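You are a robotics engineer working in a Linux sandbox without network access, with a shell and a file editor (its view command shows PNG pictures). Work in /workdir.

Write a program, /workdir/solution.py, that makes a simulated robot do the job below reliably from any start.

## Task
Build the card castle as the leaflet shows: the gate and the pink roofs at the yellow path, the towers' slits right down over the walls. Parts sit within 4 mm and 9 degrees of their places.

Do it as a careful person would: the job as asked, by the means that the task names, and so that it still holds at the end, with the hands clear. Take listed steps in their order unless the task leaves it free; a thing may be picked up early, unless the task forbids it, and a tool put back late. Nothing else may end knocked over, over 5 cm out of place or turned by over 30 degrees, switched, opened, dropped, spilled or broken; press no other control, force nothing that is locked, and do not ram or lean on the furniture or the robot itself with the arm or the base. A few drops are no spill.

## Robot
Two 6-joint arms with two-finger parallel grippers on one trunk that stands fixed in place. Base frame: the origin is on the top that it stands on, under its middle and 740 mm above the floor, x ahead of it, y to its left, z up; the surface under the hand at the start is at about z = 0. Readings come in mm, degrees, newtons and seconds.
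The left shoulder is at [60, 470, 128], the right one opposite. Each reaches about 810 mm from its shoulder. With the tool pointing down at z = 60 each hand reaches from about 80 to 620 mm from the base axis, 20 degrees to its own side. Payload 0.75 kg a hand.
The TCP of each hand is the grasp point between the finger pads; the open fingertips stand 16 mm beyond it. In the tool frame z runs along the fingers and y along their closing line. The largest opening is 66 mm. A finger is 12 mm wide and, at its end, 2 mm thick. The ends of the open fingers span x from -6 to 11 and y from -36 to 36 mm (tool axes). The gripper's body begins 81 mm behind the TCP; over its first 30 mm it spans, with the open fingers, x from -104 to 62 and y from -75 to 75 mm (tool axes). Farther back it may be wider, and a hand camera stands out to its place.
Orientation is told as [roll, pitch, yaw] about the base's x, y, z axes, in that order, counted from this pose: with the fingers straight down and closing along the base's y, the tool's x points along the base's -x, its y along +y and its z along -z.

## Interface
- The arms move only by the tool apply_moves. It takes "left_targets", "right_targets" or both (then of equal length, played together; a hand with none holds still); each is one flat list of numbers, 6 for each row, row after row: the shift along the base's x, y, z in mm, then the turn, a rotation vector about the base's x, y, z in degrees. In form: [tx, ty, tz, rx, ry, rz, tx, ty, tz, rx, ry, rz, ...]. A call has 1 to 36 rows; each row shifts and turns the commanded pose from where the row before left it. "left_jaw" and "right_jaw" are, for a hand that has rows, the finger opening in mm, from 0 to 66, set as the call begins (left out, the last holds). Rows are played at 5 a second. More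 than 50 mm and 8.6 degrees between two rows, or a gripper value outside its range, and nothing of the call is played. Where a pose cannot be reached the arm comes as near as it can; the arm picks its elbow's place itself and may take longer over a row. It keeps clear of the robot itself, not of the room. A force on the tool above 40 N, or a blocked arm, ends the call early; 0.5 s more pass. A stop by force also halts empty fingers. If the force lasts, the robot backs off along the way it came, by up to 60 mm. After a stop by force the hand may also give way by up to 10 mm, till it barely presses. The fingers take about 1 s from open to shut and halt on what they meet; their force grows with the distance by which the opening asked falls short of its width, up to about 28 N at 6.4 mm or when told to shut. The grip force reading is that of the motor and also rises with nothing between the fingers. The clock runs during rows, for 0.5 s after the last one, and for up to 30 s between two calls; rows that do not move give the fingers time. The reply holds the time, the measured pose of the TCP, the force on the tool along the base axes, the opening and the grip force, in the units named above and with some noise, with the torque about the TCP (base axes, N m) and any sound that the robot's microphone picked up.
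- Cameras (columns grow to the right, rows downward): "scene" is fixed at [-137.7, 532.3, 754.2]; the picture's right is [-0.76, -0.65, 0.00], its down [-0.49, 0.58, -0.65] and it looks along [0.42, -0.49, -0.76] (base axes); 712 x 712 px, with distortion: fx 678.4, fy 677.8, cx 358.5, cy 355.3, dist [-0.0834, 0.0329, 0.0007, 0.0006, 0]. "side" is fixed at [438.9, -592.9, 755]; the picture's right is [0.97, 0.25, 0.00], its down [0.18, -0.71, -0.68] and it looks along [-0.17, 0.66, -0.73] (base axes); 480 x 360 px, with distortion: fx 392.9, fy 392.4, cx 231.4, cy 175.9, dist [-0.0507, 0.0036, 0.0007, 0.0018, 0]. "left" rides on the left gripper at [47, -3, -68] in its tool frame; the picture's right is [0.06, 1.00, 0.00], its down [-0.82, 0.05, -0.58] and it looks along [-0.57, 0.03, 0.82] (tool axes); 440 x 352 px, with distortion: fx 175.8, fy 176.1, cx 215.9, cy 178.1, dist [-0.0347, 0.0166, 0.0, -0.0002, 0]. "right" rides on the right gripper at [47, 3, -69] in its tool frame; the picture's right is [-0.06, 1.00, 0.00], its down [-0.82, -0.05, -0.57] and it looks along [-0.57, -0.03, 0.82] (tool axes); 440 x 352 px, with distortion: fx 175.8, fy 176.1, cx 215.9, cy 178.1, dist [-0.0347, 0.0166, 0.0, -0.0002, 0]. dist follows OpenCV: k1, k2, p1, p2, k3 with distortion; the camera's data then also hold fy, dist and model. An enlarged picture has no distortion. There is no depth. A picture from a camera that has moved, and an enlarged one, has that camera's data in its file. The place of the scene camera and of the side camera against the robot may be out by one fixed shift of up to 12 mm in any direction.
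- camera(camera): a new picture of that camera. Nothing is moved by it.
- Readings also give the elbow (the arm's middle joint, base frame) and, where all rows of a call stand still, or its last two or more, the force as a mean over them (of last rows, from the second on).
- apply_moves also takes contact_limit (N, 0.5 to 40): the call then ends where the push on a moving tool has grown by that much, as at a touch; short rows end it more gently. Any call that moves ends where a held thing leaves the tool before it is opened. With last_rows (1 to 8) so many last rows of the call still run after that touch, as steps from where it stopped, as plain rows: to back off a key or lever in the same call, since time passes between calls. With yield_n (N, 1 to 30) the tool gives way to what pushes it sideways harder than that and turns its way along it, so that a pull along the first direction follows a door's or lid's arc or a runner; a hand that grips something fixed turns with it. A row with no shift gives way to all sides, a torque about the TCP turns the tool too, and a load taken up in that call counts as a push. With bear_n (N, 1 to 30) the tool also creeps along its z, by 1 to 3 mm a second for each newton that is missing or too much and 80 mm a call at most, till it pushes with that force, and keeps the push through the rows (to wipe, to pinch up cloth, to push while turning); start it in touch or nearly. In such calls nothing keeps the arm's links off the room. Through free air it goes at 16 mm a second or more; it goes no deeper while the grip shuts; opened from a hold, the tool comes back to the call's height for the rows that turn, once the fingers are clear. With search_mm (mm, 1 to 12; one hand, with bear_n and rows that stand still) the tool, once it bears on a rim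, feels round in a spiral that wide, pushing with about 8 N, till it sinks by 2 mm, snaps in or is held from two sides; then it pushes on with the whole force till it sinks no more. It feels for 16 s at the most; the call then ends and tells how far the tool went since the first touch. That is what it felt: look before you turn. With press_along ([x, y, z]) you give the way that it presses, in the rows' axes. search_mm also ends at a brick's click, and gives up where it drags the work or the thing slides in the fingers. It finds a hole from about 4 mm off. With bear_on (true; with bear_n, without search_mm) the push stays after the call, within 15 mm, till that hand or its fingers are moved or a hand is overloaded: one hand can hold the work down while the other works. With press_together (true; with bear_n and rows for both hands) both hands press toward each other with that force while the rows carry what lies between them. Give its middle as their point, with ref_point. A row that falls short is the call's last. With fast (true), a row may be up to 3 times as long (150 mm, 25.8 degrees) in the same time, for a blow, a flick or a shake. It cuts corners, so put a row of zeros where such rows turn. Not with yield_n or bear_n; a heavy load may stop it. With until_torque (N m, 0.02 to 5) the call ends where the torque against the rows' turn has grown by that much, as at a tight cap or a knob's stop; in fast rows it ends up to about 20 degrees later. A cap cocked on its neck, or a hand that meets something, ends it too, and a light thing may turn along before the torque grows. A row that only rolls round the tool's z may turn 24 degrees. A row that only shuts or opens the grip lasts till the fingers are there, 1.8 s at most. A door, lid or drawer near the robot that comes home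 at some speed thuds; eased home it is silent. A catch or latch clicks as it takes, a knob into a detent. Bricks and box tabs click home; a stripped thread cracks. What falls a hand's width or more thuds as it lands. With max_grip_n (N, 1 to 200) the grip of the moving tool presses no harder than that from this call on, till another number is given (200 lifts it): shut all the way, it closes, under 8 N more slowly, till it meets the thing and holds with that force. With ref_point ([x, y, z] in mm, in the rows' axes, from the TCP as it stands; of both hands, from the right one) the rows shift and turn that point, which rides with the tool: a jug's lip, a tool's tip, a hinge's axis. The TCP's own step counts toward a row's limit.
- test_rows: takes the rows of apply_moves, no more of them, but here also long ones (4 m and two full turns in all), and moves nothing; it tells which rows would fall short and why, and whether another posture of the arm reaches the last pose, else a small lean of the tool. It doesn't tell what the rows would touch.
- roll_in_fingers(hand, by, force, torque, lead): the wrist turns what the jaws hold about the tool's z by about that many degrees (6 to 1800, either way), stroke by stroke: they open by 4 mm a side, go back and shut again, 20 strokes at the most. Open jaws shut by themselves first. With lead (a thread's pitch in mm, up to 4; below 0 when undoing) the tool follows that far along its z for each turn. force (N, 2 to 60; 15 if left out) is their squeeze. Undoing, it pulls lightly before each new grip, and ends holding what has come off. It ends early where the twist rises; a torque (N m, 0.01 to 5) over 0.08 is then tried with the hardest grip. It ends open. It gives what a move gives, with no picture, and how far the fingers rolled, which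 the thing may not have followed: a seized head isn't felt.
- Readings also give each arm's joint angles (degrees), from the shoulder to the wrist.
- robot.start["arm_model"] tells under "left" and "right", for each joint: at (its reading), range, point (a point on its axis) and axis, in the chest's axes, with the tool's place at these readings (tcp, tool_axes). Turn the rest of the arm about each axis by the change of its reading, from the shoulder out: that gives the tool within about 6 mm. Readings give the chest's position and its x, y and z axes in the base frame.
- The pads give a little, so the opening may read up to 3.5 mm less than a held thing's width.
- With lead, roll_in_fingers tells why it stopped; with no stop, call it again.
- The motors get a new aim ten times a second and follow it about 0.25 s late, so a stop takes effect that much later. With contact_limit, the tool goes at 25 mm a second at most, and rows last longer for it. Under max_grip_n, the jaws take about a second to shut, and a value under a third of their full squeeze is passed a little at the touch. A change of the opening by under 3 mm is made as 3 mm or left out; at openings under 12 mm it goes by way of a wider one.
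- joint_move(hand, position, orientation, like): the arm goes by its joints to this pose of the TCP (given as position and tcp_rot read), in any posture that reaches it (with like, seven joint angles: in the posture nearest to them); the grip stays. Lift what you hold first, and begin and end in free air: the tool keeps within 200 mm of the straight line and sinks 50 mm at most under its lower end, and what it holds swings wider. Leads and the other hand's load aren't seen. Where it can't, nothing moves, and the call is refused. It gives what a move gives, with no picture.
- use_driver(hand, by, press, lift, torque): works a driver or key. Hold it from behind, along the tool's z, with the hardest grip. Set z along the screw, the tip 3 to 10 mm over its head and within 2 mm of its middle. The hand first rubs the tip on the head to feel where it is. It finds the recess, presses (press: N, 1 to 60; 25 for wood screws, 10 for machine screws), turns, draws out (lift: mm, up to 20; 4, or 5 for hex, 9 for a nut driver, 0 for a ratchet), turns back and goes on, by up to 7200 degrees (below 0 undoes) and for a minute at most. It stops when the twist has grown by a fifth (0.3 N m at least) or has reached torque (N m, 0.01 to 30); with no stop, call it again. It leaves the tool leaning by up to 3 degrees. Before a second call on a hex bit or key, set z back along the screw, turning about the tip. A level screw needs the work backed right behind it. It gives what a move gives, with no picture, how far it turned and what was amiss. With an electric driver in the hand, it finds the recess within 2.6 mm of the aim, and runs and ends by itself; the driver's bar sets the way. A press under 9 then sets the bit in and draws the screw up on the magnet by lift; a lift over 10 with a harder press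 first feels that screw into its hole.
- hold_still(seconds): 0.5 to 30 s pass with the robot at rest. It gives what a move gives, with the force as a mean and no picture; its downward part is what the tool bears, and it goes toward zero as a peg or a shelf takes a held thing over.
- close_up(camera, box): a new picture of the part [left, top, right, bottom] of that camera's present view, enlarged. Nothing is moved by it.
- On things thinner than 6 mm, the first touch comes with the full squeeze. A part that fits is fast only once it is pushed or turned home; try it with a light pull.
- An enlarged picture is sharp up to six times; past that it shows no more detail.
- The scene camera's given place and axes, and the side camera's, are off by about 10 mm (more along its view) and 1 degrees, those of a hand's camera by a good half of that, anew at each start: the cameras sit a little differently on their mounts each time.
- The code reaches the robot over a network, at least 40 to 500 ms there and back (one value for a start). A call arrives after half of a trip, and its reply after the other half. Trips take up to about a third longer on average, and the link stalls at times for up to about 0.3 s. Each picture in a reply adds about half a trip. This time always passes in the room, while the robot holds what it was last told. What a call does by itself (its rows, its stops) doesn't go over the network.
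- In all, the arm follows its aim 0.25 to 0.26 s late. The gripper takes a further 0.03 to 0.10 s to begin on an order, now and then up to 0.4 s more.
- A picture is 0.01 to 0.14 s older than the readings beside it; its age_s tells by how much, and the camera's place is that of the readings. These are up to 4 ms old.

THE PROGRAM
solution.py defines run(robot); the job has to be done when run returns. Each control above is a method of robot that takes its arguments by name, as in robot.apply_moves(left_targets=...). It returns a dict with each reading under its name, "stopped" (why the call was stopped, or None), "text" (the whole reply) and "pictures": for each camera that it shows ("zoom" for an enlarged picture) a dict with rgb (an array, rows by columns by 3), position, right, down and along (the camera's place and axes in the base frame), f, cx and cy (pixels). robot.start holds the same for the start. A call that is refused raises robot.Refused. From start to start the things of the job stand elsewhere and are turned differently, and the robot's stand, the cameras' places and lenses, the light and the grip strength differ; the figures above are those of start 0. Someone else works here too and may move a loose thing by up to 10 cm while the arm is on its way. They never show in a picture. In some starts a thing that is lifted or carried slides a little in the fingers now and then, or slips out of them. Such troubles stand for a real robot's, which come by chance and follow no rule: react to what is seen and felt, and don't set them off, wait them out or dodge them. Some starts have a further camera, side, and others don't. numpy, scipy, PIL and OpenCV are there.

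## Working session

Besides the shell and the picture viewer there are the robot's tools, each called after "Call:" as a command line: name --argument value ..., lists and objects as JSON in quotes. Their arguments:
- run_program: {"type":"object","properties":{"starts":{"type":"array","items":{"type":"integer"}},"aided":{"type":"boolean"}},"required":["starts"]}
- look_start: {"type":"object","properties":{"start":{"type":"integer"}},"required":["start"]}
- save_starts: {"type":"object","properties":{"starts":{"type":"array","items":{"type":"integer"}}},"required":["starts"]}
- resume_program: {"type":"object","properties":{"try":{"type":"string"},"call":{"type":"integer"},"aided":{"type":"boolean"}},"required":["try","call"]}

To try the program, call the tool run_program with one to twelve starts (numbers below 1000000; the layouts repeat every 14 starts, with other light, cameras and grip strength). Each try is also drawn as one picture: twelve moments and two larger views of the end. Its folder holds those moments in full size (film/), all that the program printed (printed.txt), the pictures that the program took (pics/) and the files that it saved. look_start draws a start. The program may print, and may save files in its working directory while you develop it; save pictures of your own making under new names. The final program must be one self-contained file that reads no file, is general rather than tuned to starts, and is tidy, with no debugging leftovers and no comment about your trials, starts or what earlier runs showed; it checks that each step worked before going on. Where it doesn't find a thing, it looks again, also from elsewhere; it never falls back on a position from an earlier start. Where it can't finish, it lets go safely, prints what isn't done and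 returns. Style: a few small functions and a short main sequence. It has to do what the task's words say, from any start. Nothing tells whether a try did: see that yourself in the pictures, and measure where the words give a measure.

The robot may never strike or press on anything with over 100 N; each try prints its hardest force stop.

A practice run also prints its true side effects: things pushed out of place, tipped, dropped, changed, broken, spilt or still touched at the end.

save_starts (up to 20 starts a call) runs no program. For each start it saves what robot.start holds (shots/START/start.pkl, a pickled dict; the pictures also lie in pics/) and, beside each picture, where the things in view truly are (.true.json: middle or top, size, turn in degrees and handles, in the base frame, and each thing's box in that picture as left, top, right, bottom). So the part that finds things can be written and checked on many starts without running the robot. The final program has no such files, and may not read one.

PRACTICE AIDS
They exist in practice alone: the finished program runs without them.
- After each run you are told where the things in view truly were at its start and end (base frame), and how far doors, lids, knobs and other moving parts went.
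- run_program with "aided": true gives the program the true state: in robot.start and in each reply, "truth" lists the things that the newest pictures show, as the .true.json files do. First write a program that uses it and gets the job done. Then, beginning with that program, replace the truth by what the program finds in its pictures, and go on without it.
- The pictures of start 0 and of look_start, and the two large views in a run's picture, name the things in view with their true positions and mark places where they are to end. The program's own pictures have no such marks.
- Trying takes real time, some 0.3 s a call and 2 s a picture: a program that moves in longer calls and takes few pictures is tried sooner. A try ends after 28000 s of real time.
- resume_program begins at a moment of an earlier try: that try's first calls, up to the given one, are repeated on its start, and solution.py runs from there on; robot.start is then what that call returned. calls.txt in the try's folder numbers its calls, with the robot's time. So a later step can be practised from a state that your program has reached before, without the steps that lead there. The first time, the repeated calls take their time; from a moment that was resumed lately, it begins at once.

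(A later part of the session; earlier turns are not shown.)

View /tmp/a.png

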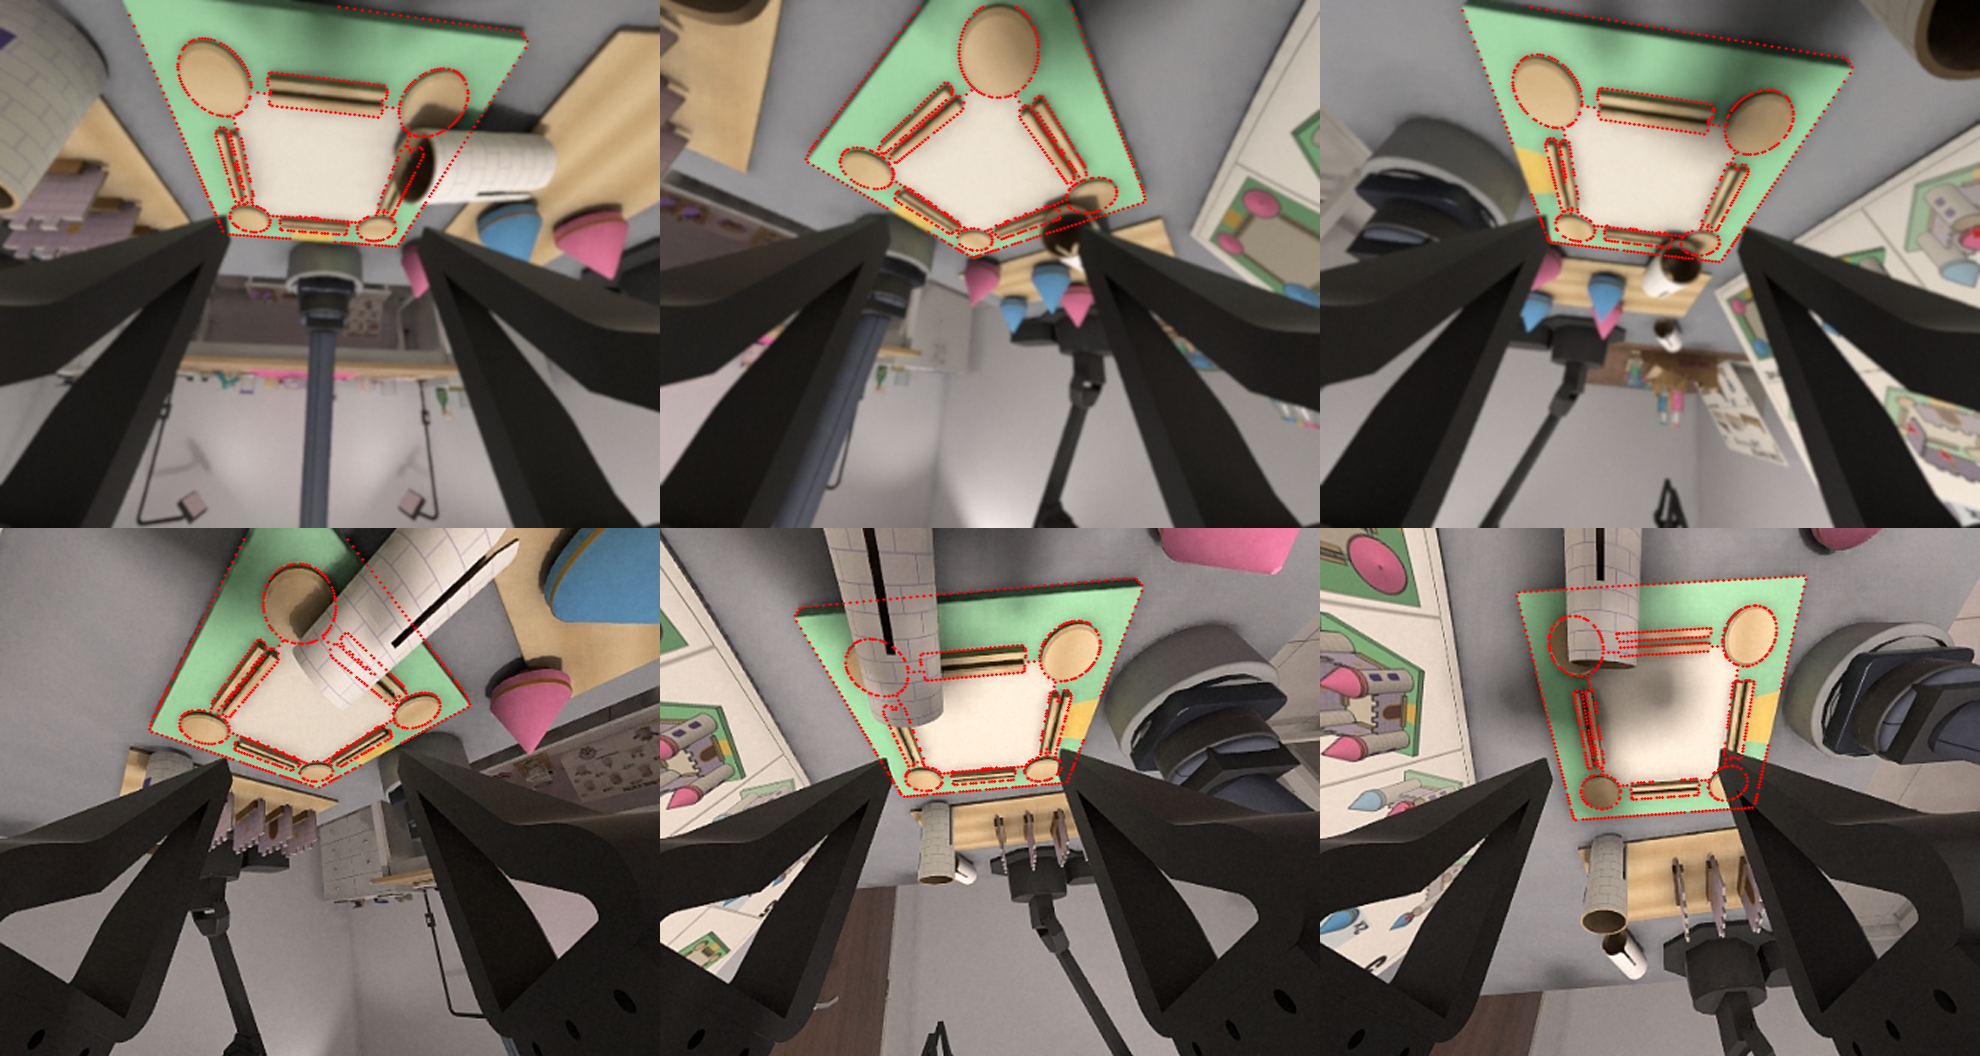

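```bash
cd /workdir && ls && ls dev src runs && cat src/a_geom.py && cat src/b_vision.py
```

```text
dev
mont.py
pics
runs
shots
show_true.py
solution.py
src
start0
dev:
a1.py
a2.py
e1.py
e2.py
e3.py
e4.py
e5.py
env.py
k.py
kin0.py
plot.py
rect.py
shapes0.py
sheet.py

runs:
002_start1
003_start3
004_start0
004_start3
004_start6
005_start3
006_start3
007_start3
008_start3
009_start0
009_start1
009_start10
009_start12
009_start2
009_start4

src:
a_geom.py
b_vision.py
import cv2
import numpy as np
from scipy.optimize import least_squares
from scipy.spatial import ConvexHull
from scipy.spatial.transform import Rotation

# ---------------------------------------------------------------- geometry (mm, degrees)

X, Y, Z = np.eye(3)


def unit(v):
    return v / np.maximum(np.linalg.norm(v, axis=-1, keepdims=True), 1e-9)


def frame(turn=(0, 0, 0), at=(0, 0, 0)):
    """A 4 x 4 pose from a rotation (matrix or rotation vector) and a place."""
    T = np.eye(4)
    T[:3, :3] = turn if np.ndim(turn) == 2 else cv2.Rodrigues(np.radians(np.asarray(turn, float)))[0]
    T[:3, 3] = at
    return T


def inv(T):
    return frame(T[:3, :3].T, -T[:3, :3].T @ T[:3, 3])


def apply(T, points):
    return np.asarray(points, float) @ T[:3, :3].T + T[:3, 3]


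def shifted(T, by):
    return frame(at=by) @ T


def gap(A, B):
    """The shift and the rotation vector that take pose A to pose B."""
    turn = Rotation.from_matrix(B[:3, :3] @ A[:3, :3].T).as_rotvec(degrees=True)
    return np.r_[B[:3, 3] - A[:3, 3], turn]


def nudged(T, step):
    return frame(frame(step[3:])[:3, :3] @ T[:3, :3], T[:3, 3] + step[:3])


def angle(a, b):
    return np.degrees(np.arccos(np.clip(unit(a) @ unit(b), -1, 1)))


def heading(v):
    return np.degrees(np.arctan2(v[1], v[0]))


def wrap(a):
    return (a + 180) % 360 - 180


def grid(*axes):
    return np.stack(np.meshgrid(*axes, indexing="ij"), -1).reshape(-1, len(axes)).astype(float)


# ---------------------------------------------------------------- pictures and colours

# Each paint is a stretch in the plane of log(red / green), log(blue / green), with a spread.
PAINTS = {
    "green": ((-0.25, -0.17), (-0.42, -0.32), 0.08),
    "wood": ((0.13, -0.20), (0.28, -0.48), 0.08),
    "yellow": ((0.14, -0.55), (0.25, -1.00), 0.08),
    "white": ((0.01, -0.02), (0.07, -0.11), 0.05),
    "table": ((0.00, 0.03), (-0.02, 0.08), 0.03),
    "lilac": ((0.08, 0.10), (0.20, 0.17), 0.06),
    "purple": ((0.22, 0.45), (0.42, 0.90), 0.10),
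    "pink": ((0.50, 0.26), (0.95, 0.48), 0.11),
    "blue": ((-0.38, 0.22), (-0.75, 0.38), 0.11),
    "hole": ((0.05, -0.10), (0.30, -0.50), 0.12),
    "black": ((0.00, 0.00), (0.03, 0.00), 0.12),
}
NAMES = list(PAINTS)


def likeness(colour, paint):
    """How much like the paint (0 to 1) colours of [log brightness, two tints] are."""
    start, end, spread = PAINTS[paint]
    way = np.subtract(end, start, dtype=np.float32)
    off = colour[..., 1:] - np.float32(start)
    off = off - np.clip(off @ way / (way @ way), 0, 1)[..., None] * way
    dark = np.clip((4.45 - colour[..., 0]) / 0.4, 0, 1)
    lit = np.clip((colour[..., 0] - 3.6) / 0.4, 0, 1)
    return np.exp(-(off ** 2).sum(-1) / (2 * spread ** 2)) * (dark if paint in ("hole", "black") else lit)


class View:
    """A picture, its lens, and the camera's pose."""

    def __init__(self, picture, pose=None, cast=(0, 0)):
        rgb = cv2.GaussianBlur(picture["rgb"].astype(np.float32), (0, 0), 0.6) + 8
        log = np.log(rgb)
        self.colour = np.dstack([np.log(rgb.mean(2)), log[..., 0] - log[..., 1] - cast[0],
                                 log[..., 2] - log[..., 1] - cast[1]]).astype(np.float32)
        self.size = np.array(rgb.shape[1::-1])
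        self.focal = np.array([picture["f"], picture.get("fy", picture["f"])])
        self.centre = np.array([picture["cx"], picture["cy"]])
        self.dist = np.array(picture.get("dist", np.zeros(5)), float)
        axes = np.array([picture["right"], picture["down"], picture["along"]]).T
        self.pose = frame(Rotation.from_matrix(axes).as_matrix(), picture["position"]) if pose is None else pose
        self.hand = []

    @property
    def eye(self):
        return self.pose[:3, 3]

    def project(self, points):
        local = (points - self.eye) @ self.pose[:3, :3]
        flat = np.clip(local[..., :2] / np.maximum(local[..., 2:], 1e-3), -2, 2)
        x, y = flat[..., 0], flat[..., 1]
        k1, k2, p1, p2, _ = self.dist
        rr = x * x + y * y
        swell = 1 + rr * (k1 + rr * k2)
        bent = np.stack([x * swell + 2 * p1 * x * y + p2 * (rr + 2 * x * x),
                         y * swell + 2 * p2 * x * y + p1 * (rr + 2 * y * y)], -1)
        return bent * self.focal + self.centre

    def rays(self, pixels):
        flat = ((pixels - self.centre) / self.focal).reshape(-1, 1, 2)
        flat = cv2.undistortPoints(flat, np.eye(3), self.dist).reshape(-1, 2)
        return unit(np.c_[flat, np.ones(len(flat))] @ self.pose[:3, :3].T)

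    def holds(self, pixels, margin=2):
        return ((pixels > margin) & (pixels < self.size - 1 - margin)).all(-1)

    def sample(self, pixels, image=None):
        image = self.colour if image is None else image
        flat = pixels.astype(np.float32).reshape(-1, 2)
        flat = np.r_[flat, np.zeros((-len(flat) % 1024, 2), np.float32)].reshape(-1, 1024, 2)
        got = cv2.remap(image, flat, None, cv2.INTER_LINEAR, borderMode=cv2.BORDER_REPLICATE)
        return got.reshape(-1, *image.shape[2:])[:pixels.size // 2].reshape(pixels.shape[:-1] + image.shape[2:])


# ---------------------------------------------------------------- models made of convex solids

class Solid:
    """The convex hull of some corners in one paint, with points strung along its edges."""

    def __init__(self, paint, corners, traced=True, spacing=3.0):
        corners = np.asarray(corners, float)
        hull = ConvexHull(corners)
        self.paint, self.corners = NAMES.index(paint), corners[hull.vertices]
        self.planes = np.unique(hull.equations.round(5), axis=0)
        self.middle = self.corners.mean(0)
        self.radius = np.linalg.norm(self.corners - self.middle, axis=1).max()
        edges = []
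        for face, others in enumerate(hull.neighbors if traced else []):
            for k, other in enumerate(others):
                normals = hull.equations[[face, other], :3]
                if face < other and normals[0] @ normals[1] < 0.99999:
                    a, b = corners[np.delete(hull.simplices[face], k)]
                    length = np.linalg.norm(b - a)
                    count = int(np.ceil(length / spacing)) if length > 0.6 else 0
                    edges += [[a + (b - a) * (i + 0.5) / count, (b - a) / length, *normals] for i in range(count)]
        self.edges = np.array(edges).reshape(-1, 4, 3)

    def depth(self, eye, rays):
        """How far each ray from the eye runs before it enters the solid."""
        depth = np.full(len(rays), np.inf)
        to_middle = self.middle - eye
        near = np.flatnonzero(to_middle @ to_middle - (rays @ to_middle) ** 2 < self.radius ** 2)
        slope = rays[near] @ self.planes[:, :3].T
        cross = -(self.planes[:, :3] @ eye + self.planes[:, 3]) / np.where(slope == 0, 1e-12, slope)
        enter = np.where(slope < 0, cross, 0).max(1)
        leave = np.where(slope >= 0, cross, np.inf).min(1)
        depth[near] = np.where(enter < leave, enter, np.inf)
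        return depth


def cast_rays(scene, eye, rays):
    """The solid that each ray meets first in a scene of (solids, pose): its number and its paint."""
    nearest, number, paint = np.full(len(rays), np.inf), np.full(len(rays), -1), np.full(len(rays), -1)
    count = 0
    for solids, pose in scene:
        local_eye, local_rays = apply(inv(pose), eye), rays @ pose[:3, :3]
        for solid in solids:
            depth = solid.depth(local_eye, local_rays)
            hit = depth < nearest
            nearest[hit], number[hit], paint[hit] = depth[hit], count, solid.paint
            count += 1
    return number, paint


def outline(view, solids, pose, others=()):
    """The model's visible outline points: place, outward direction in the picture, paint inside and outside."""
    eye, rows, owners = apply(inv(pose), view.eye), [], []
    for number, solid in enumerate(solids):
        facing = np.einsum("ijk,ik->ij", solid.edges[:, 2:], eye - solid.edges[:, 0])
        rows.append(solid.edges[facing[:, 0] * facing[:, 1] < 0])
        owners += [number] * len(rows[-1])
    rows, owners = np.concatenate(rows), np.array(owners, int)
    points = apply(pose, rows[:, 0])
    pixels = view.project(points)
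    along = unit(view.project(apply(pose, rows[:, 0] + 0.1 * rows[:, 1])) - pixels)
    out = along[:, ::-1] * [1, -1]
    bulge = view.project(apply(pose, rows[:, 0] + 0.1 * unit(rows[:, 2] + rows[:, 3]))) - pixels
    out *= np.sign((bulge * out).sum(1))[:, None]
    keep = np.flatnonzero(view.holds(pixels, 4))
    keep = keep[np.unique((pixels[keep] // 2.5) @ [1, 1000], return_index=True)[1]]
    if not len(keep):
        return rows[keep, 0], out[keep], owners[keep], owners[keep]
    scene = [(solids, pose), *others, *view.hand]
    rays = view.rays(np.r_[pixels[keep] - 1.2 * out[keep], pixels[keep] + 1.5 * out[keep]])
    number, paint = (a.reshape(2, -1) for a in cast_rays(scene, view.eye, rays))
    seen = (number[0] == owners[keep]) & (paint[0] != paint[1]) & (paint[1] != NAMES.index("black"))
    return rows[keep[seen], 0], out[keep[seen]], paint[0, seen], paint[1, seen]


def edge_offsets(view, pixels, out, inside, outside, reach):
    """Across each outline point, the best few colour steps: their offsets in pixels and their merits."""
    steps = np.arange(-reach - 3, reach + 3.1, 0.5)
    lines = pixels[:, None] + steps[None, :, None] * out[:, None]
    side = (out[:, ::-1] * [1, -1])[:, None]
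    colour = sum(view.sample(lines + k * side) for k in (-1, 0, 1)) / 3
    own, next_to = np.zeros(colour.shape[:2]), np.full(colour.shape[:2], 1.0)
    for paint in set(inside) | set(outside[outside >= 0]):
        own[inside == paint] = likeness(colour[inside == paint], NAMES[paint])
        next_to[outside == paint] = likeness(colour[outside == paint], NAMES[paint])
    linear = np.exp(colour[..., :1] + np.dstack([colour[..., 1], 0 * colour[..., 1], colour[..., 2]])
                    - colour[..., 1:].sum(-1, keepdims=True) / 3)
    rise = np.linalg.norm(linear[:, 7:-5] - linear[:, 5:-7], axis=-1)
    step = np.linalg.norm((colour[:, 9:-3] - colour[:, 3:-9]) * [1, 2.5, 2.5], axis=-1)
    before, after = np.maximum(own[:, :-12], own[:, 2:-10]), np.minimum(own[:, 12:], own[:, 10:-2])
    beyond = np.maximum(next_to[:, 12:], next_to[:, 10:-2])
    merit = np.clip(step / 0.3 - 0.15, 0, 1) * before * (1 - 0.75 * after) * (0.4 + 0.6 * beyond)
    merit *= view.holds(lines[:, 6:-6], 1)
    low, top, high = rise[:, :-2], rise[:, 1:-1], rise[:, 2:]
    merit = merit[:, 1:-1] * ((top >= low) & (top > high))
    place = steps[7:-7] + 0.25 * np.clip((high - low) / np.maximum(2 * top - low - high, 1e-6), -1, 1)
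    best = np.argsort(-merit, axis=1)[:, :3]
    return np.take_along_axis(place, best, 1), np.take_along_axis(merit, best, 1)


class Fit:
    """A fitted pose, the share of its outline that was found, their number and how firmly they fix it."""

    def __init__(self, pose, share=0.0, count=0, firmness=np.zeros((6, 6))):
        self.pose, self.share, self.count, self.firmness = pose, share, count, firmness


def pixel_rates(view, points, out, origin):
    """How far outline points move outward in the picture for each mm and degree that the model moves."""
    moved = view.project(points[:, None] + 0.01 * np.eye(3)) - view.project(points)[:, None]
    shift = np.einsum("ijk,ik->ij", moved, out) / 0.01
    return np.c_[shift, np.radians(np.cross(points - origin, shift))]


def fit_model(views, solids, guess, doubt, others=(), reaches=(8, 4, 3), start=None):
    """Move a model onto its edges in the pictures; doubt is the guess's spread in mm and degrees."""
    prior = np.diag(1 / np.square(doubt, dtype=float)) if np.ndim(doubt) == 1 else doubt
    pose, result = guess if start is None else start, Fit(guess)
    for reach in reaches:
        marks = []
        for view in views:
            points, out, inside, outside = outline(view, solids, pose, others)
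            if len(points):
                pixels = view.project(apply(pose, points))
                offsets, merits = edge_offsets(view, pixels, out, inside, outside, reach)
                marks.append((view, points, out, offsets + (pixels * out).sum(1)[:, None], merits))
        if not marks:
            return Fit(guess)
        merits = np.concatenate([m[4] for m in marks])
        for width in np.geomspace(reach * 0.7, max(0.6, reach * 0.2), 6):
            misses = np.concatenate([found - (view.project(apply(pose, points)) * out).sum(1)[:, None]
                                     for view, points, out, found, _ in marks])
            rates = np.concatenate([pixel_rates(view, apply(pose, points), out, pose[:3, 3])
                                    for view, points, out, _, _ in marks])
            weights = merits / (1 + (misses / width) ** 2) ** 2
            best = np.arange(len(misses)), weights.argmax(1)
            trust = weights[best] * 0.3 / max(1, width) ** 2
            firmness = rates.T @ (rates * trust[:, None])
            pull = rates.T @ (trust * misses[best]) + prior @ gap(pose, guess)
            pose = nudged(pose, np.linalg.solve(firmness + prior, pull))
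        good = (np.abs(misses[best]) < 1.2) & (merits[best] > 0.15)
        result = Fit(pose, good.mean(), good.sum(), firmness)
    return result
```

```bash
cd /workdir && cat dev/k.py && cat dev/shapes0.py && cat dev/env.py && cat dev/a2.py && cat show_true.py
```

```text
import numpy as np, pickle
from scipy.spatial.transform import Rotation as Ro
SIDE={'left':1,'right':-1}
UPPER,BEND,FORE,HAND=305.9,11.24,300.0,199.8
def rot(v): 
    return Ro.from_rotvec(v,degrees=True).as_matrix()
def rx(a): return rot([a,0,0])
def ry(a): return rot([0,a,0])
def rz(a): return rot([0,0,a])
def frame(R=np.eye(3),p=(0,0,0)):
    T=np.eye(4); T[:3,:3]=R; T[:3,3]=p; return T
def inv(T): return frame(T[:3,:3].T,-T[:3,:3].T@T[:3,3])
def rv(R): return Ro.from_matrix(R[:3,:3]).as_rotvec(degrees=True)
DOWN=np.diag([-1.,1,-1])
def shoulder(h): return np.array([60.,470*SIDE[h],128])
def fk(h,q):
    A=rz(q[0]); F=A@ry(q[1]+q[2]); R=F@rz(q[3])@ry(q[4])@rz(q[5])
    return frame(R,shoulder(h)+UPPER*(A@ry(q[1]+BEND))[:,2]+FORE*F[:,2]+HAND*R[:,2])
def ik(h,T):
    w=T[:3,3]-HAND*T[:3,2]-shoulder(h); d=np.linalg.norm(w)
    if d>UPPER+FORE-0.01: return None
    a=np.degrees(np.arctan2(w[1],w[0])); el=np.degrees(np.arctan2(np.hypot(w[0],w[1]),w[2]))
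    b=el-np.degrees(np.arccos((UPPER**2+d*d-FORE**2)/(2*UPPER*d)))-BEND
    f=el+np.degrees(np.arccos((FORE**2+d*d-UPPER**2)/(2*FORE*d)))
    r,p,s=Ro.from_matrix((rz(a)@ry(f)).T@T[:3,:3]).as_euler('ZYZ',degrees=True)
    return np.array([a,b,f-b,r,p,s])
def read_pose(r,h): return frame(Ro.from_euler('xyz',r[h+'_tcp_rot'],degrees=True).as_matrix()@DOWN,r[h+'_position'])
def read_q(r,h):
    q=np.delete(r[h+'_joint angles'],2); s=-SIDE[h]
    return q*[s,1,1,s,1,s]
def down(p,yaw=0,tilt=(0,0,0)): return frame(rot(tilt)@rz(yaw)@DOWN,p)
class Arm:
    def __init__(s,robot,h,log):
        s.robot,s.h,s.r,s.log=robot,h,robot.start,log; s.cmd=read_pose(s.r,h)
    def play(s,poses,jaw=None,**kw):
        while poses:
            rows=[]
            for T in poses[:36]:
                rows+=list(T[:3,3]-s.cmd[:3,3])+list(rv(T[:3,:3]@s.cmd[:3,:3].T)); s.cmd=T
            poses=poses[36:]
            if jaw is not None: kw[s.h+'_jaw']=jaw
            s.r=s.robot.apply_moves(**{s.h+'_targets':rows},**kw)
            s.log.append(dict(kind='move',hand=s.h,cmd=s.cmd,read={k:v for k,v in s.r.items() if k not in('pictures',)}))
            if s.r['stopped'] or 'out of reach' in s.r['text']:
                print('STOP',s.r['stopped'],[l for l in s.r['text'].split('\n') if 'out of reach' in l]); s.cmd=read_pose(s.r,s.h); return False
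        return True
    def go(s,T,step=40,rest=1,**kw):
        q0,q1=ik(s.h,s.cmd),ik(s.h,T)
        if q1 is None: print('unreachable',T[:3,3]); return False
        ts=np.linspace(0,1,21); Rs=[fk(s.h,q0+(q1-q0)*t)[:3,:3] for t in ts]
        turn=max(np.linalg.norm(rv(a@b.T)) for a,b in zip(Rs,Rs[1:]))*20
        n=int(max(1,np.ceil(turn/8),np.ceil(np.linalg.norm(T[:3,3]-s.cmd[:3,3])/step)))
        return s.play([frame(fk(s.h,q0+(q1-q0)*t)[:3,:3],s.cmd[:3,3]*(1-t)+T[:3,3]*t) for t in np.arange(1,n+1)/n]+[T]*rest,**kw)
    def snap(s,tag,box=None,cam=None):
        cam=cam or s.h
        q=s.robot.camera(camera=cam) if box is None else s.robot.close_up(camera=cam,box=box)
        pic=dict(list(q['pictures'].values())[0])
        s.log.append(dict(kind='pic',hand=s.h,cam=cam,tag=tag,read={k:v for k,v in s.r.items() if k not in('pictures',)},cmd=s.cmd,pic=pic,truth=q.get('truth')))
        return pic
def project(pic,P):
    c=(np.array(P,float)-pic['position'])@np.array([pic['right'],pic['down'],pic['along']]).T
    return c[...,:2]/c[...,2:]*pic['f']+[pic['cx'],pic['cy']]
def box(x,y,z): return grid(x,y,z)
def rings(*levels,count=40):
    t=np.linspace(0,2*np.pi,count,endpoint=False)
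    return np.concatenate([np.c_[r*np.cos(t),r*np.sin(t),np.full(count,z)] for r,z in levels])
BP=dict(half=100,top=12,c=65,rd=19.7,hd=4,ch=2,rl=34,ri=2.2,ro=7.2,rh=8,rc=1.5,yard=60)
def base_model(half,top,c,rd,hd,ch,rl,ri,ro,rh,rc,yard):
    S=[Solid('green',box([-half,half],[-half,half],[0,top]),spacing=4),Solid('white',box([-yard,yard],[-yard,yard],[top,top+.05]),spacing=4),
       Solid('yellow',[(s*w,y,z) for s in(-1,1) for w,y in((24,-100),(18,-70)) for z in(top,top+.05)],traced=False)]
    for k in range(4):
        T=frame(90*k*Z)
        S.append(Solid('wood',apply(T,rings((rd,top),(rd,top+hd),(rd-ch,top+hd+ch))+[c,c,0])))
        for s in(-1,1):
            S.append(Solid('wood',apply(T,[(x,c+s*y,top+z) for x in(-rl,rl) for y,z in((ri,0),(ro,0),(ro,rh),(ri+rc,rh),(ri,rh-rc))])))
    return S
def draw(view,rgb,items,scale=2,others=()):
    im=cv2.resize(rgb,None,fx=scale,fy=scale,interpolation=cv2.INTER_CUBIC)
    for solids,pose in items:
        P,out,i,o=outline(view,solids,pose,others)
        if len(P):
            for u in (view.project(apply(pose,P))+.5)*scale-.5: cv2.circle(im,(int(round(u[0]*16)),int(round(u[1]*16))),14,(255,0,0),-1,cv2.LINE_AA,4)
    return im
def pics(run,tag=''):
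    import pickle,glob
    d=pickle.load(open(glob.glob(f'/workdir/runs/{run}*/log.pkl')[0],'rb'))
    log=d['log'] if isinstance(d,dict) else d
    return [l for l in log if 'pic' in l and l['tag'].startswith(tag)], (d.get('truth') if isinstance(d,dict) else None)
def coarse_base(view,guess):
    m=likeness(view.colour,'green')
    g=grid(np.arange(-110,111,5.),np.arange(-110,111,5.)); r=np.abs(g).max(1)
    ring=(r>88)&(r<99); outer=r>101; inner=r<50
    g=np.c_[g,np.full(len(g),12)][ring|outer|inner]; w=np.where(ring,1.,np.where(outer,-.7,-.3))[ring|outer|inner]
    best=(-1e9,)
    offs=np.c_[grid(np.arange(-36,37,4.),np.arange(-36,37,4.)),np.zeros(19*19)]
    for yaw in range(-10,11,2):
        T=nudged(guess,np.r_[0,0,0,0,0,yaw]); px=view.project(apply(T,g)[None]+offs[:,None])
        s=(view.sample(px,m)*view.holds(px))@w; k=s.argmax()
        if s[k]>best[0]: best=(s[k],shifted(T,offs[k]))
    return best[1]
import sys,glob,pickle,time
sys.path.insert(0,'/workdir/dev')
for f in ['src/a_geom.py','src/b_vision.py','dev/shapes0.py']: exec(compile(open('/workdir/'+f).read(),f,'exec'))
import plot as PL
np.set_printoptions(suppress=True,precision=2,linewidth=170)
exec(open('dev/env.py').read())
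L,truth=pics('009_start12','base'); b=[t for t in truth if t['name']=='castle base'][0]
B=frame(b['yaw']*Z,[*b['centre'][:2],0]); S=base_model(**BP); ims=[]
for l in L[:3]+L[9:12]:
    v=View(l['pic']); t=time.time(); g=coarse_base(v,B); t1=time.time()
    f=fit_model([v],S,g,[30,30,30,8,8,8],reaches=(14,10,6,4,3))
    print(l['hand'],gap(B,f.pose),round(f.share,2),f.count,round(t1-t,2),round(time.time()-t1,2))
    ims.append(draw(v,l['pic']['rgb'],[(S,f.pose)],1.5))
PL.grid(ims,3,'/tmp/a.png')
import json,sys,glob,pickle
for s in map(int,sys.argv[1:]):
    th={}
    for f in glob.glob(f'shots/{s}/pics/*.true.json'):
        for t in json.load(open(f))['things']:
            th[(t['name'],tuple(t['centre']))]=t
    st=pickle.load(open(f'shots/{s}/start.pkl','rb'))
    print('== start',s,list(st['pictures']), 'L',st['left_position'],'R',st['right_position'], 'scene',st['pictures']['scene']['position'],st['pictures']['scene']['rgb'].shape, st['pictures']['scene']['f'])
    for k in sorted(th): 
        t=th[k]; print('  ',t['name'],t['centre'],t['size'],'yaw',t['yaw'],'tilt',t['tilt'],t['foot_top_z'], {a:b for a,b in t.items() if a not in('name','centre','size','yaw','tilt','foot_top_z','box')} or '')
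```

View /workdir/start0/pics/000_scene.png

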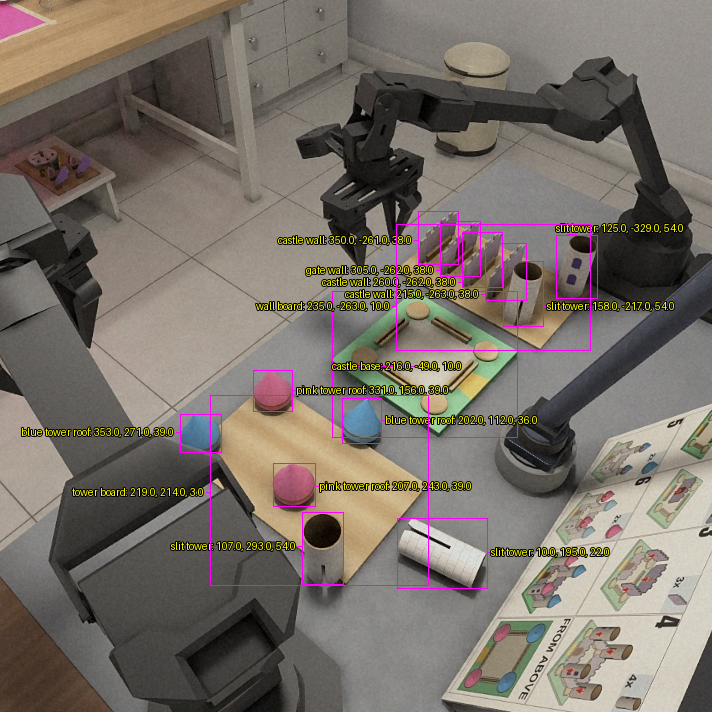

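```bash
cd /workdir && cat > dev/lay.py <<'E'
import json,glob,sys
def things(s):
    th={}
    for f in glob.glob(f'/workdir/shots/{s}/pics/*.true.json'):
        for t in json.load(open(f))['things']:
            th[(t['name'],tuple(t['centre']))]=t
    return [th[k] for k in sorted(th)]
if __name__=='__main__':
  ab={'blue tower roof':'B','pink tower roof':'P','castle base':'BASE','castle wall':'w','gate wall':'g','slit tower':'T','tower board':'TB','wall board':'WB'}
  for s in range(14):
    o=[]
    for t in things(s):
        n=ab.get(t['name'],t['name'][:4]); c=t['centre']
        o.append(f"{n}({c[0]:.0f},{c[1]:.0f}"+(f",y{t['yaw']:.0f}" if n in('BASE','g','WB','TB') else '')+(f",t{t['tilt']:.0f}" if t['tilt']>2 else '')+')')
    print(s,' '.join(o))
E
python3 dev/lay.py; python3 - <<'E'
import json,glob
f=sorted(glob.glob('/workdir/shots/3/pics/*.true.json'))[0]
d=json.load(open(f)); print(d.keys()); print(d['things'][0])
E
```

```text
0 B(202,112,t13) B(353,271) BASE(216,-49,y-91) w(215,-263) w(260,-262) w(350,-261) g(305,-262,y91) P(207,243) P(331,156) T(10,195,t90) T(107,293) T(125,-329) T(158,-217) TB(219,214,y92) WB(235,-263,y91)
1 B(28,-286) B(133,-218) BASE(210,-4,y-92) cast(443,-105) w(10,200) w(100,200) w(145,200) coin(330,-695) g(55,200,y-90) P(44,-201) P(153,-305) T(239,270) T(257,141) T(307,-313,t58) T(309,-152,t90) TB(125,-260,y-101)
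2 B(25,-323) B(129,-187) BASE(160,-30,y-90) cast(438,-56) w(-4,220) w(85,212) w(130,208) coin(330,-695) g(40,216,y-95) P(7,-214) P(135,-324) T(138,78,t75) T(211,-174) T(211,283) T(318,-292,t90) TB(110,-258,y-89)
3 B(26,-288) B(152,-215) BASE(201,-26,y-92) cast(443,-65) w(-1,220) w(89,216) w(134,214) coin(330,-695) g(44,218,y-93) P(36,-179) P(142,-301) T(201,281) T(209,144) T(248,-195) T(273,-325) TB(147,-258,y-97)
4 B(2,-288) B(125,-120,t21) BASE(182,39,y-89) w(-10,262) w(80,255) w(125,252) coin(330,-645) g(35,258,y-94) P(3,-152) P(117,-260) T(160,359,t9) T(186,-257) T(232,218) T(244,-189) TB(122,-217,y-96)
5 B(-8,-290) B(125,-167) BASE(166,21,y-87) cast(470,-90) w(10,251) w(99,259) w(144,263) coin(330,-645) g(54,255,y-85) P(13,-168) P(136,-308,t17) T(189,336) T(195,246) T(217,-368,t90) T(320,-85,t90) TB(125,-210,y-90)
6 B(16,-285,t17) B(153,-163) BASE(166,26,y-90) w(29,265) w(119,264) w(164,264) coin(330,-645) g(74,264,y-90) P(20,-148) P(140,-248) T(209,192) T(217,312) T(256,-259) T(258,-146) TB(147,-205,y-98) WB(144,264,y-90)
7 B(171,227) B(284,319) BASE(192,28,y79) w(155,-200) w(200,-200) w(290,-200) g(245,-200,y90) P(178,326) P(299,231) T(-42,274,t90) T(37,-135) T(43,233) T(101,-330) TB(173,270,y88) WB(175,-200,y90)
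8 B(-17,-288,t17) B(143,-200) BASE(169,-32,y-93) w(32,182) w(122,187) w(167,189) coin(330,-695) g(77,184,y-87) P(6,-196) P(166,-272) T(216,168) T(235,-191) T(236,327) T(248,-318) TB(137,-263,y-93) WB(147,188,y-87)
9 B(-17,-263,t18) B(150,-190) BASE(181,2,y-93) w(42,208) w(132,213) w(177,215) coin(330,-645) g(87,210,y-87) P(21,-141) P(136,-275) T(198,372) T(213,-270) T(265,186) T(275,-210) TB(143,-232,y-99) WB(157,214,y-87)
10 B(14,-282) B(148,-222) BASE(184,-7,y-91) cast(461,-93) w(42,218) w(132,211) w(177,208) g(87,215,y-94) P(0,-174,t20) P(145,-345) T(217,152) T(224,-122,t78) T(226,-305) T(236,273) TB(144,-264,y-95) WB(157,210,y-94)
11 B(2,-330) B(105,-212) BASE(173,-42,y85) w(-7,201) w(83,202) w(128,202) coin(330,-695) g(38,201,y-90) P(7,-256) P(104,-298) T(168,-290) T(190,285) T(204,160) T(212,-204) TB(104,-255,y-91) WB(108,202,y-90)
12 B(4,-257) B(125,-167) BASE(160,20,y-90) cast(432,4) w(6,235) w(95,243) w(140,247) coin(330,-645) g(51,239,y-85) P(44,-112,t17) P(125,-253) T(198,-82,t75) T(227,173) T(228,409,t90) T(251,-370,t90) TB(125,-210,y-90)
13 B(3,-309) B(134,-193) BASE(184,-36,y-91) cast(509,-66) w(11,210) w(101,206) w(146,204) coin(330,-695) g(56,208,y-92) P(22,-195) P(134,-275) T(212,-214) T(219,276) T(255,-325) T(360,99,t90) TB(135,-256,y-88)
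dict_keys(['time_s', 'things'])
{'name': 'castle base', 'centre': [201.0, -26.0, 10.0], 'size': [200.0, 200.0, 20.0], 'yaw': -92.0, 'tilt': 0, 'foot_top_z': [0.0, 20.0]}
```

```bash
cd /workdir && cat dev/e3.py dev/e4.py | head -90; tail -n 40 runs/007_start3/printed.txt | cut -c1-220; tail -n 40 runs/008_start3/printed.txt | cut -c1-260; python3 -c "
import pickle
s=pickle.load(open('shots/3/start.pkl','rb'))
print(s['arm_model']['left'])"
```

```text
import time,re
def run(robot):
    log=[]; L,R=Arm(robot,'left',log),Arm(robot,'right',log)
    R.go(down([280,-470,300]))
    L.go(down([250,200,200],-90))
    def test(poses):
        rows=[]; c=L.cmd
        for T in poses:
            rows+=list(T[:3,3]-c[:3,3])+list(rv(T[:3,:3]@c[:3,:3].T)); c=T
        return robot.test_rows(left_targets=rows)['text']
    out=[]
    t=time.time()
    for jaw in (66,3):
      L.play([L.cmd]*5,jaw=jaw)
      for z in (60,105,160,240):
        for yaw in (0,-45,-90,-135,-180,-225):
            res=[]
            for az in (-25,0,30,60,90):
                u=rz(az)[:,0]
                ps=[down([250,200,z],(yaw-90)/2),down([250,200,z],yaw),down(u*(210 if az<60 else 230)+[0,0,z],yaw)]
                ps+= [down(u*r+[0,0,z],yaw) for r in range(200,39,-5)]
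                tx=test(ps); m=re.search(r'row (\d+)',tx)
                k=int(m.group(1)) if m else 0
                res.append((200-5*(k-4)+5) if k>3 else -k)
                out.append((jaw,z,yaw,az,tx))
            print(jaw,z,yaw,res,file=open('map.txt','a'))
    print(time.time()-t, out[0])
    pickle.dump(out,open('log.pkl','wb'))
import time,re
def run(robot):
    log=[]; L,R=Arm(robot,'left',log),Arm(robot,'right',log)
    R.go(down([280,-470,300]))
    L.go(down([200,250,200],-90))
    f=open('map.txt','w')
    def test(A,poses):
        rows=[]; c=A.cmd
        for T in poses:
            rows+=list(T[:3,3]-c[:3,3])+list(rv(T[:3,:3]@c[:3,:3].T)); c=T
        return robot.test_rows(**{A.h+'_targets':rows})['text']
    for rad,z in ((250,150),(250,60),(150,150),(350,150),(250,330)):
        for a in (70,76,78,82,90,97,105,115,130,150):
            T=down(shoulder('left')*[1,1,0]+rz(-a)@[rad,0,z],-90)
            print(rad,z,a,np.round(T[:2,3]),test(L,[T])[28:],file=f)
    for a in(-60,-80,-100,-130):
        ps=[down(shoulder('left')*[1,1,0]+rz(-b)@[250,0,200],-b) for b in np.linspace(50,a,10)]
        print('out',a,test(L,ps),file=f)
    for p in([44,218,170],[0,220,170],[95,20,100]):
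        try:
            r=robot.joint_move(hand='left',position=p,orientation=[0,0,-90]); print(p,r['left_position'],r['left_joint angles'],file=f)
        except robot.Refused as e: print(p,'refused',e,file=f)
99.19542026519775 (66, 60, 0, -25, "left hand would fall short: row 3, 4, 5, 6, 7, 8, 9, 10, 11, 12, 13, 14, 15, 16, 17, 18, 19, 20, 21, 22, 23, 24, 25, 26, 27, 28, 29, 30, 31, 32, 33, 34, 35, 36 (row 3: the arm would me
{'at': [0.18, -2.96, 0.0, 82.98, -0.07, 100.81, -0.05], 'range': [[-175.0, 175.0], [-104.0, 70.0], [0.0, 0.0], [2.0, 178.0], [-175.0, 175.0], [-105.0, 126.0], [-175.0, 175.0]], 'point': [[60.0, 470.0, -48.0], [60.0, 470.0, 0.0], [60.0, 470.0, 0.0], [104.0, 469.9, 302.7], [301.0, 469.2, 337.3], [399.5, 468.9, 354.7], [397.9, 469.0, 249.9]], 'axis': [[0.0, 0.0, -1.0], [0.0032, 1.0, 0.0], [0.0, 0.0, 0.0], [0.0032, 1.0, 0.0], [-0.9849, 0.0032, -0.1732], [0.003, 1.0, 0.0013], [0.0145, -0.0013, 0.9999]], 'slides': [False, False, False, False, False, False, False], 'tcp': [396.6, 469.2, 154.9], 'tool_axes': [[-0.9999, 0.0031, 0.0137], [0.0031, 1.0, 0.0013], [-0.0137, 0.0013, -0.9999]]}
```

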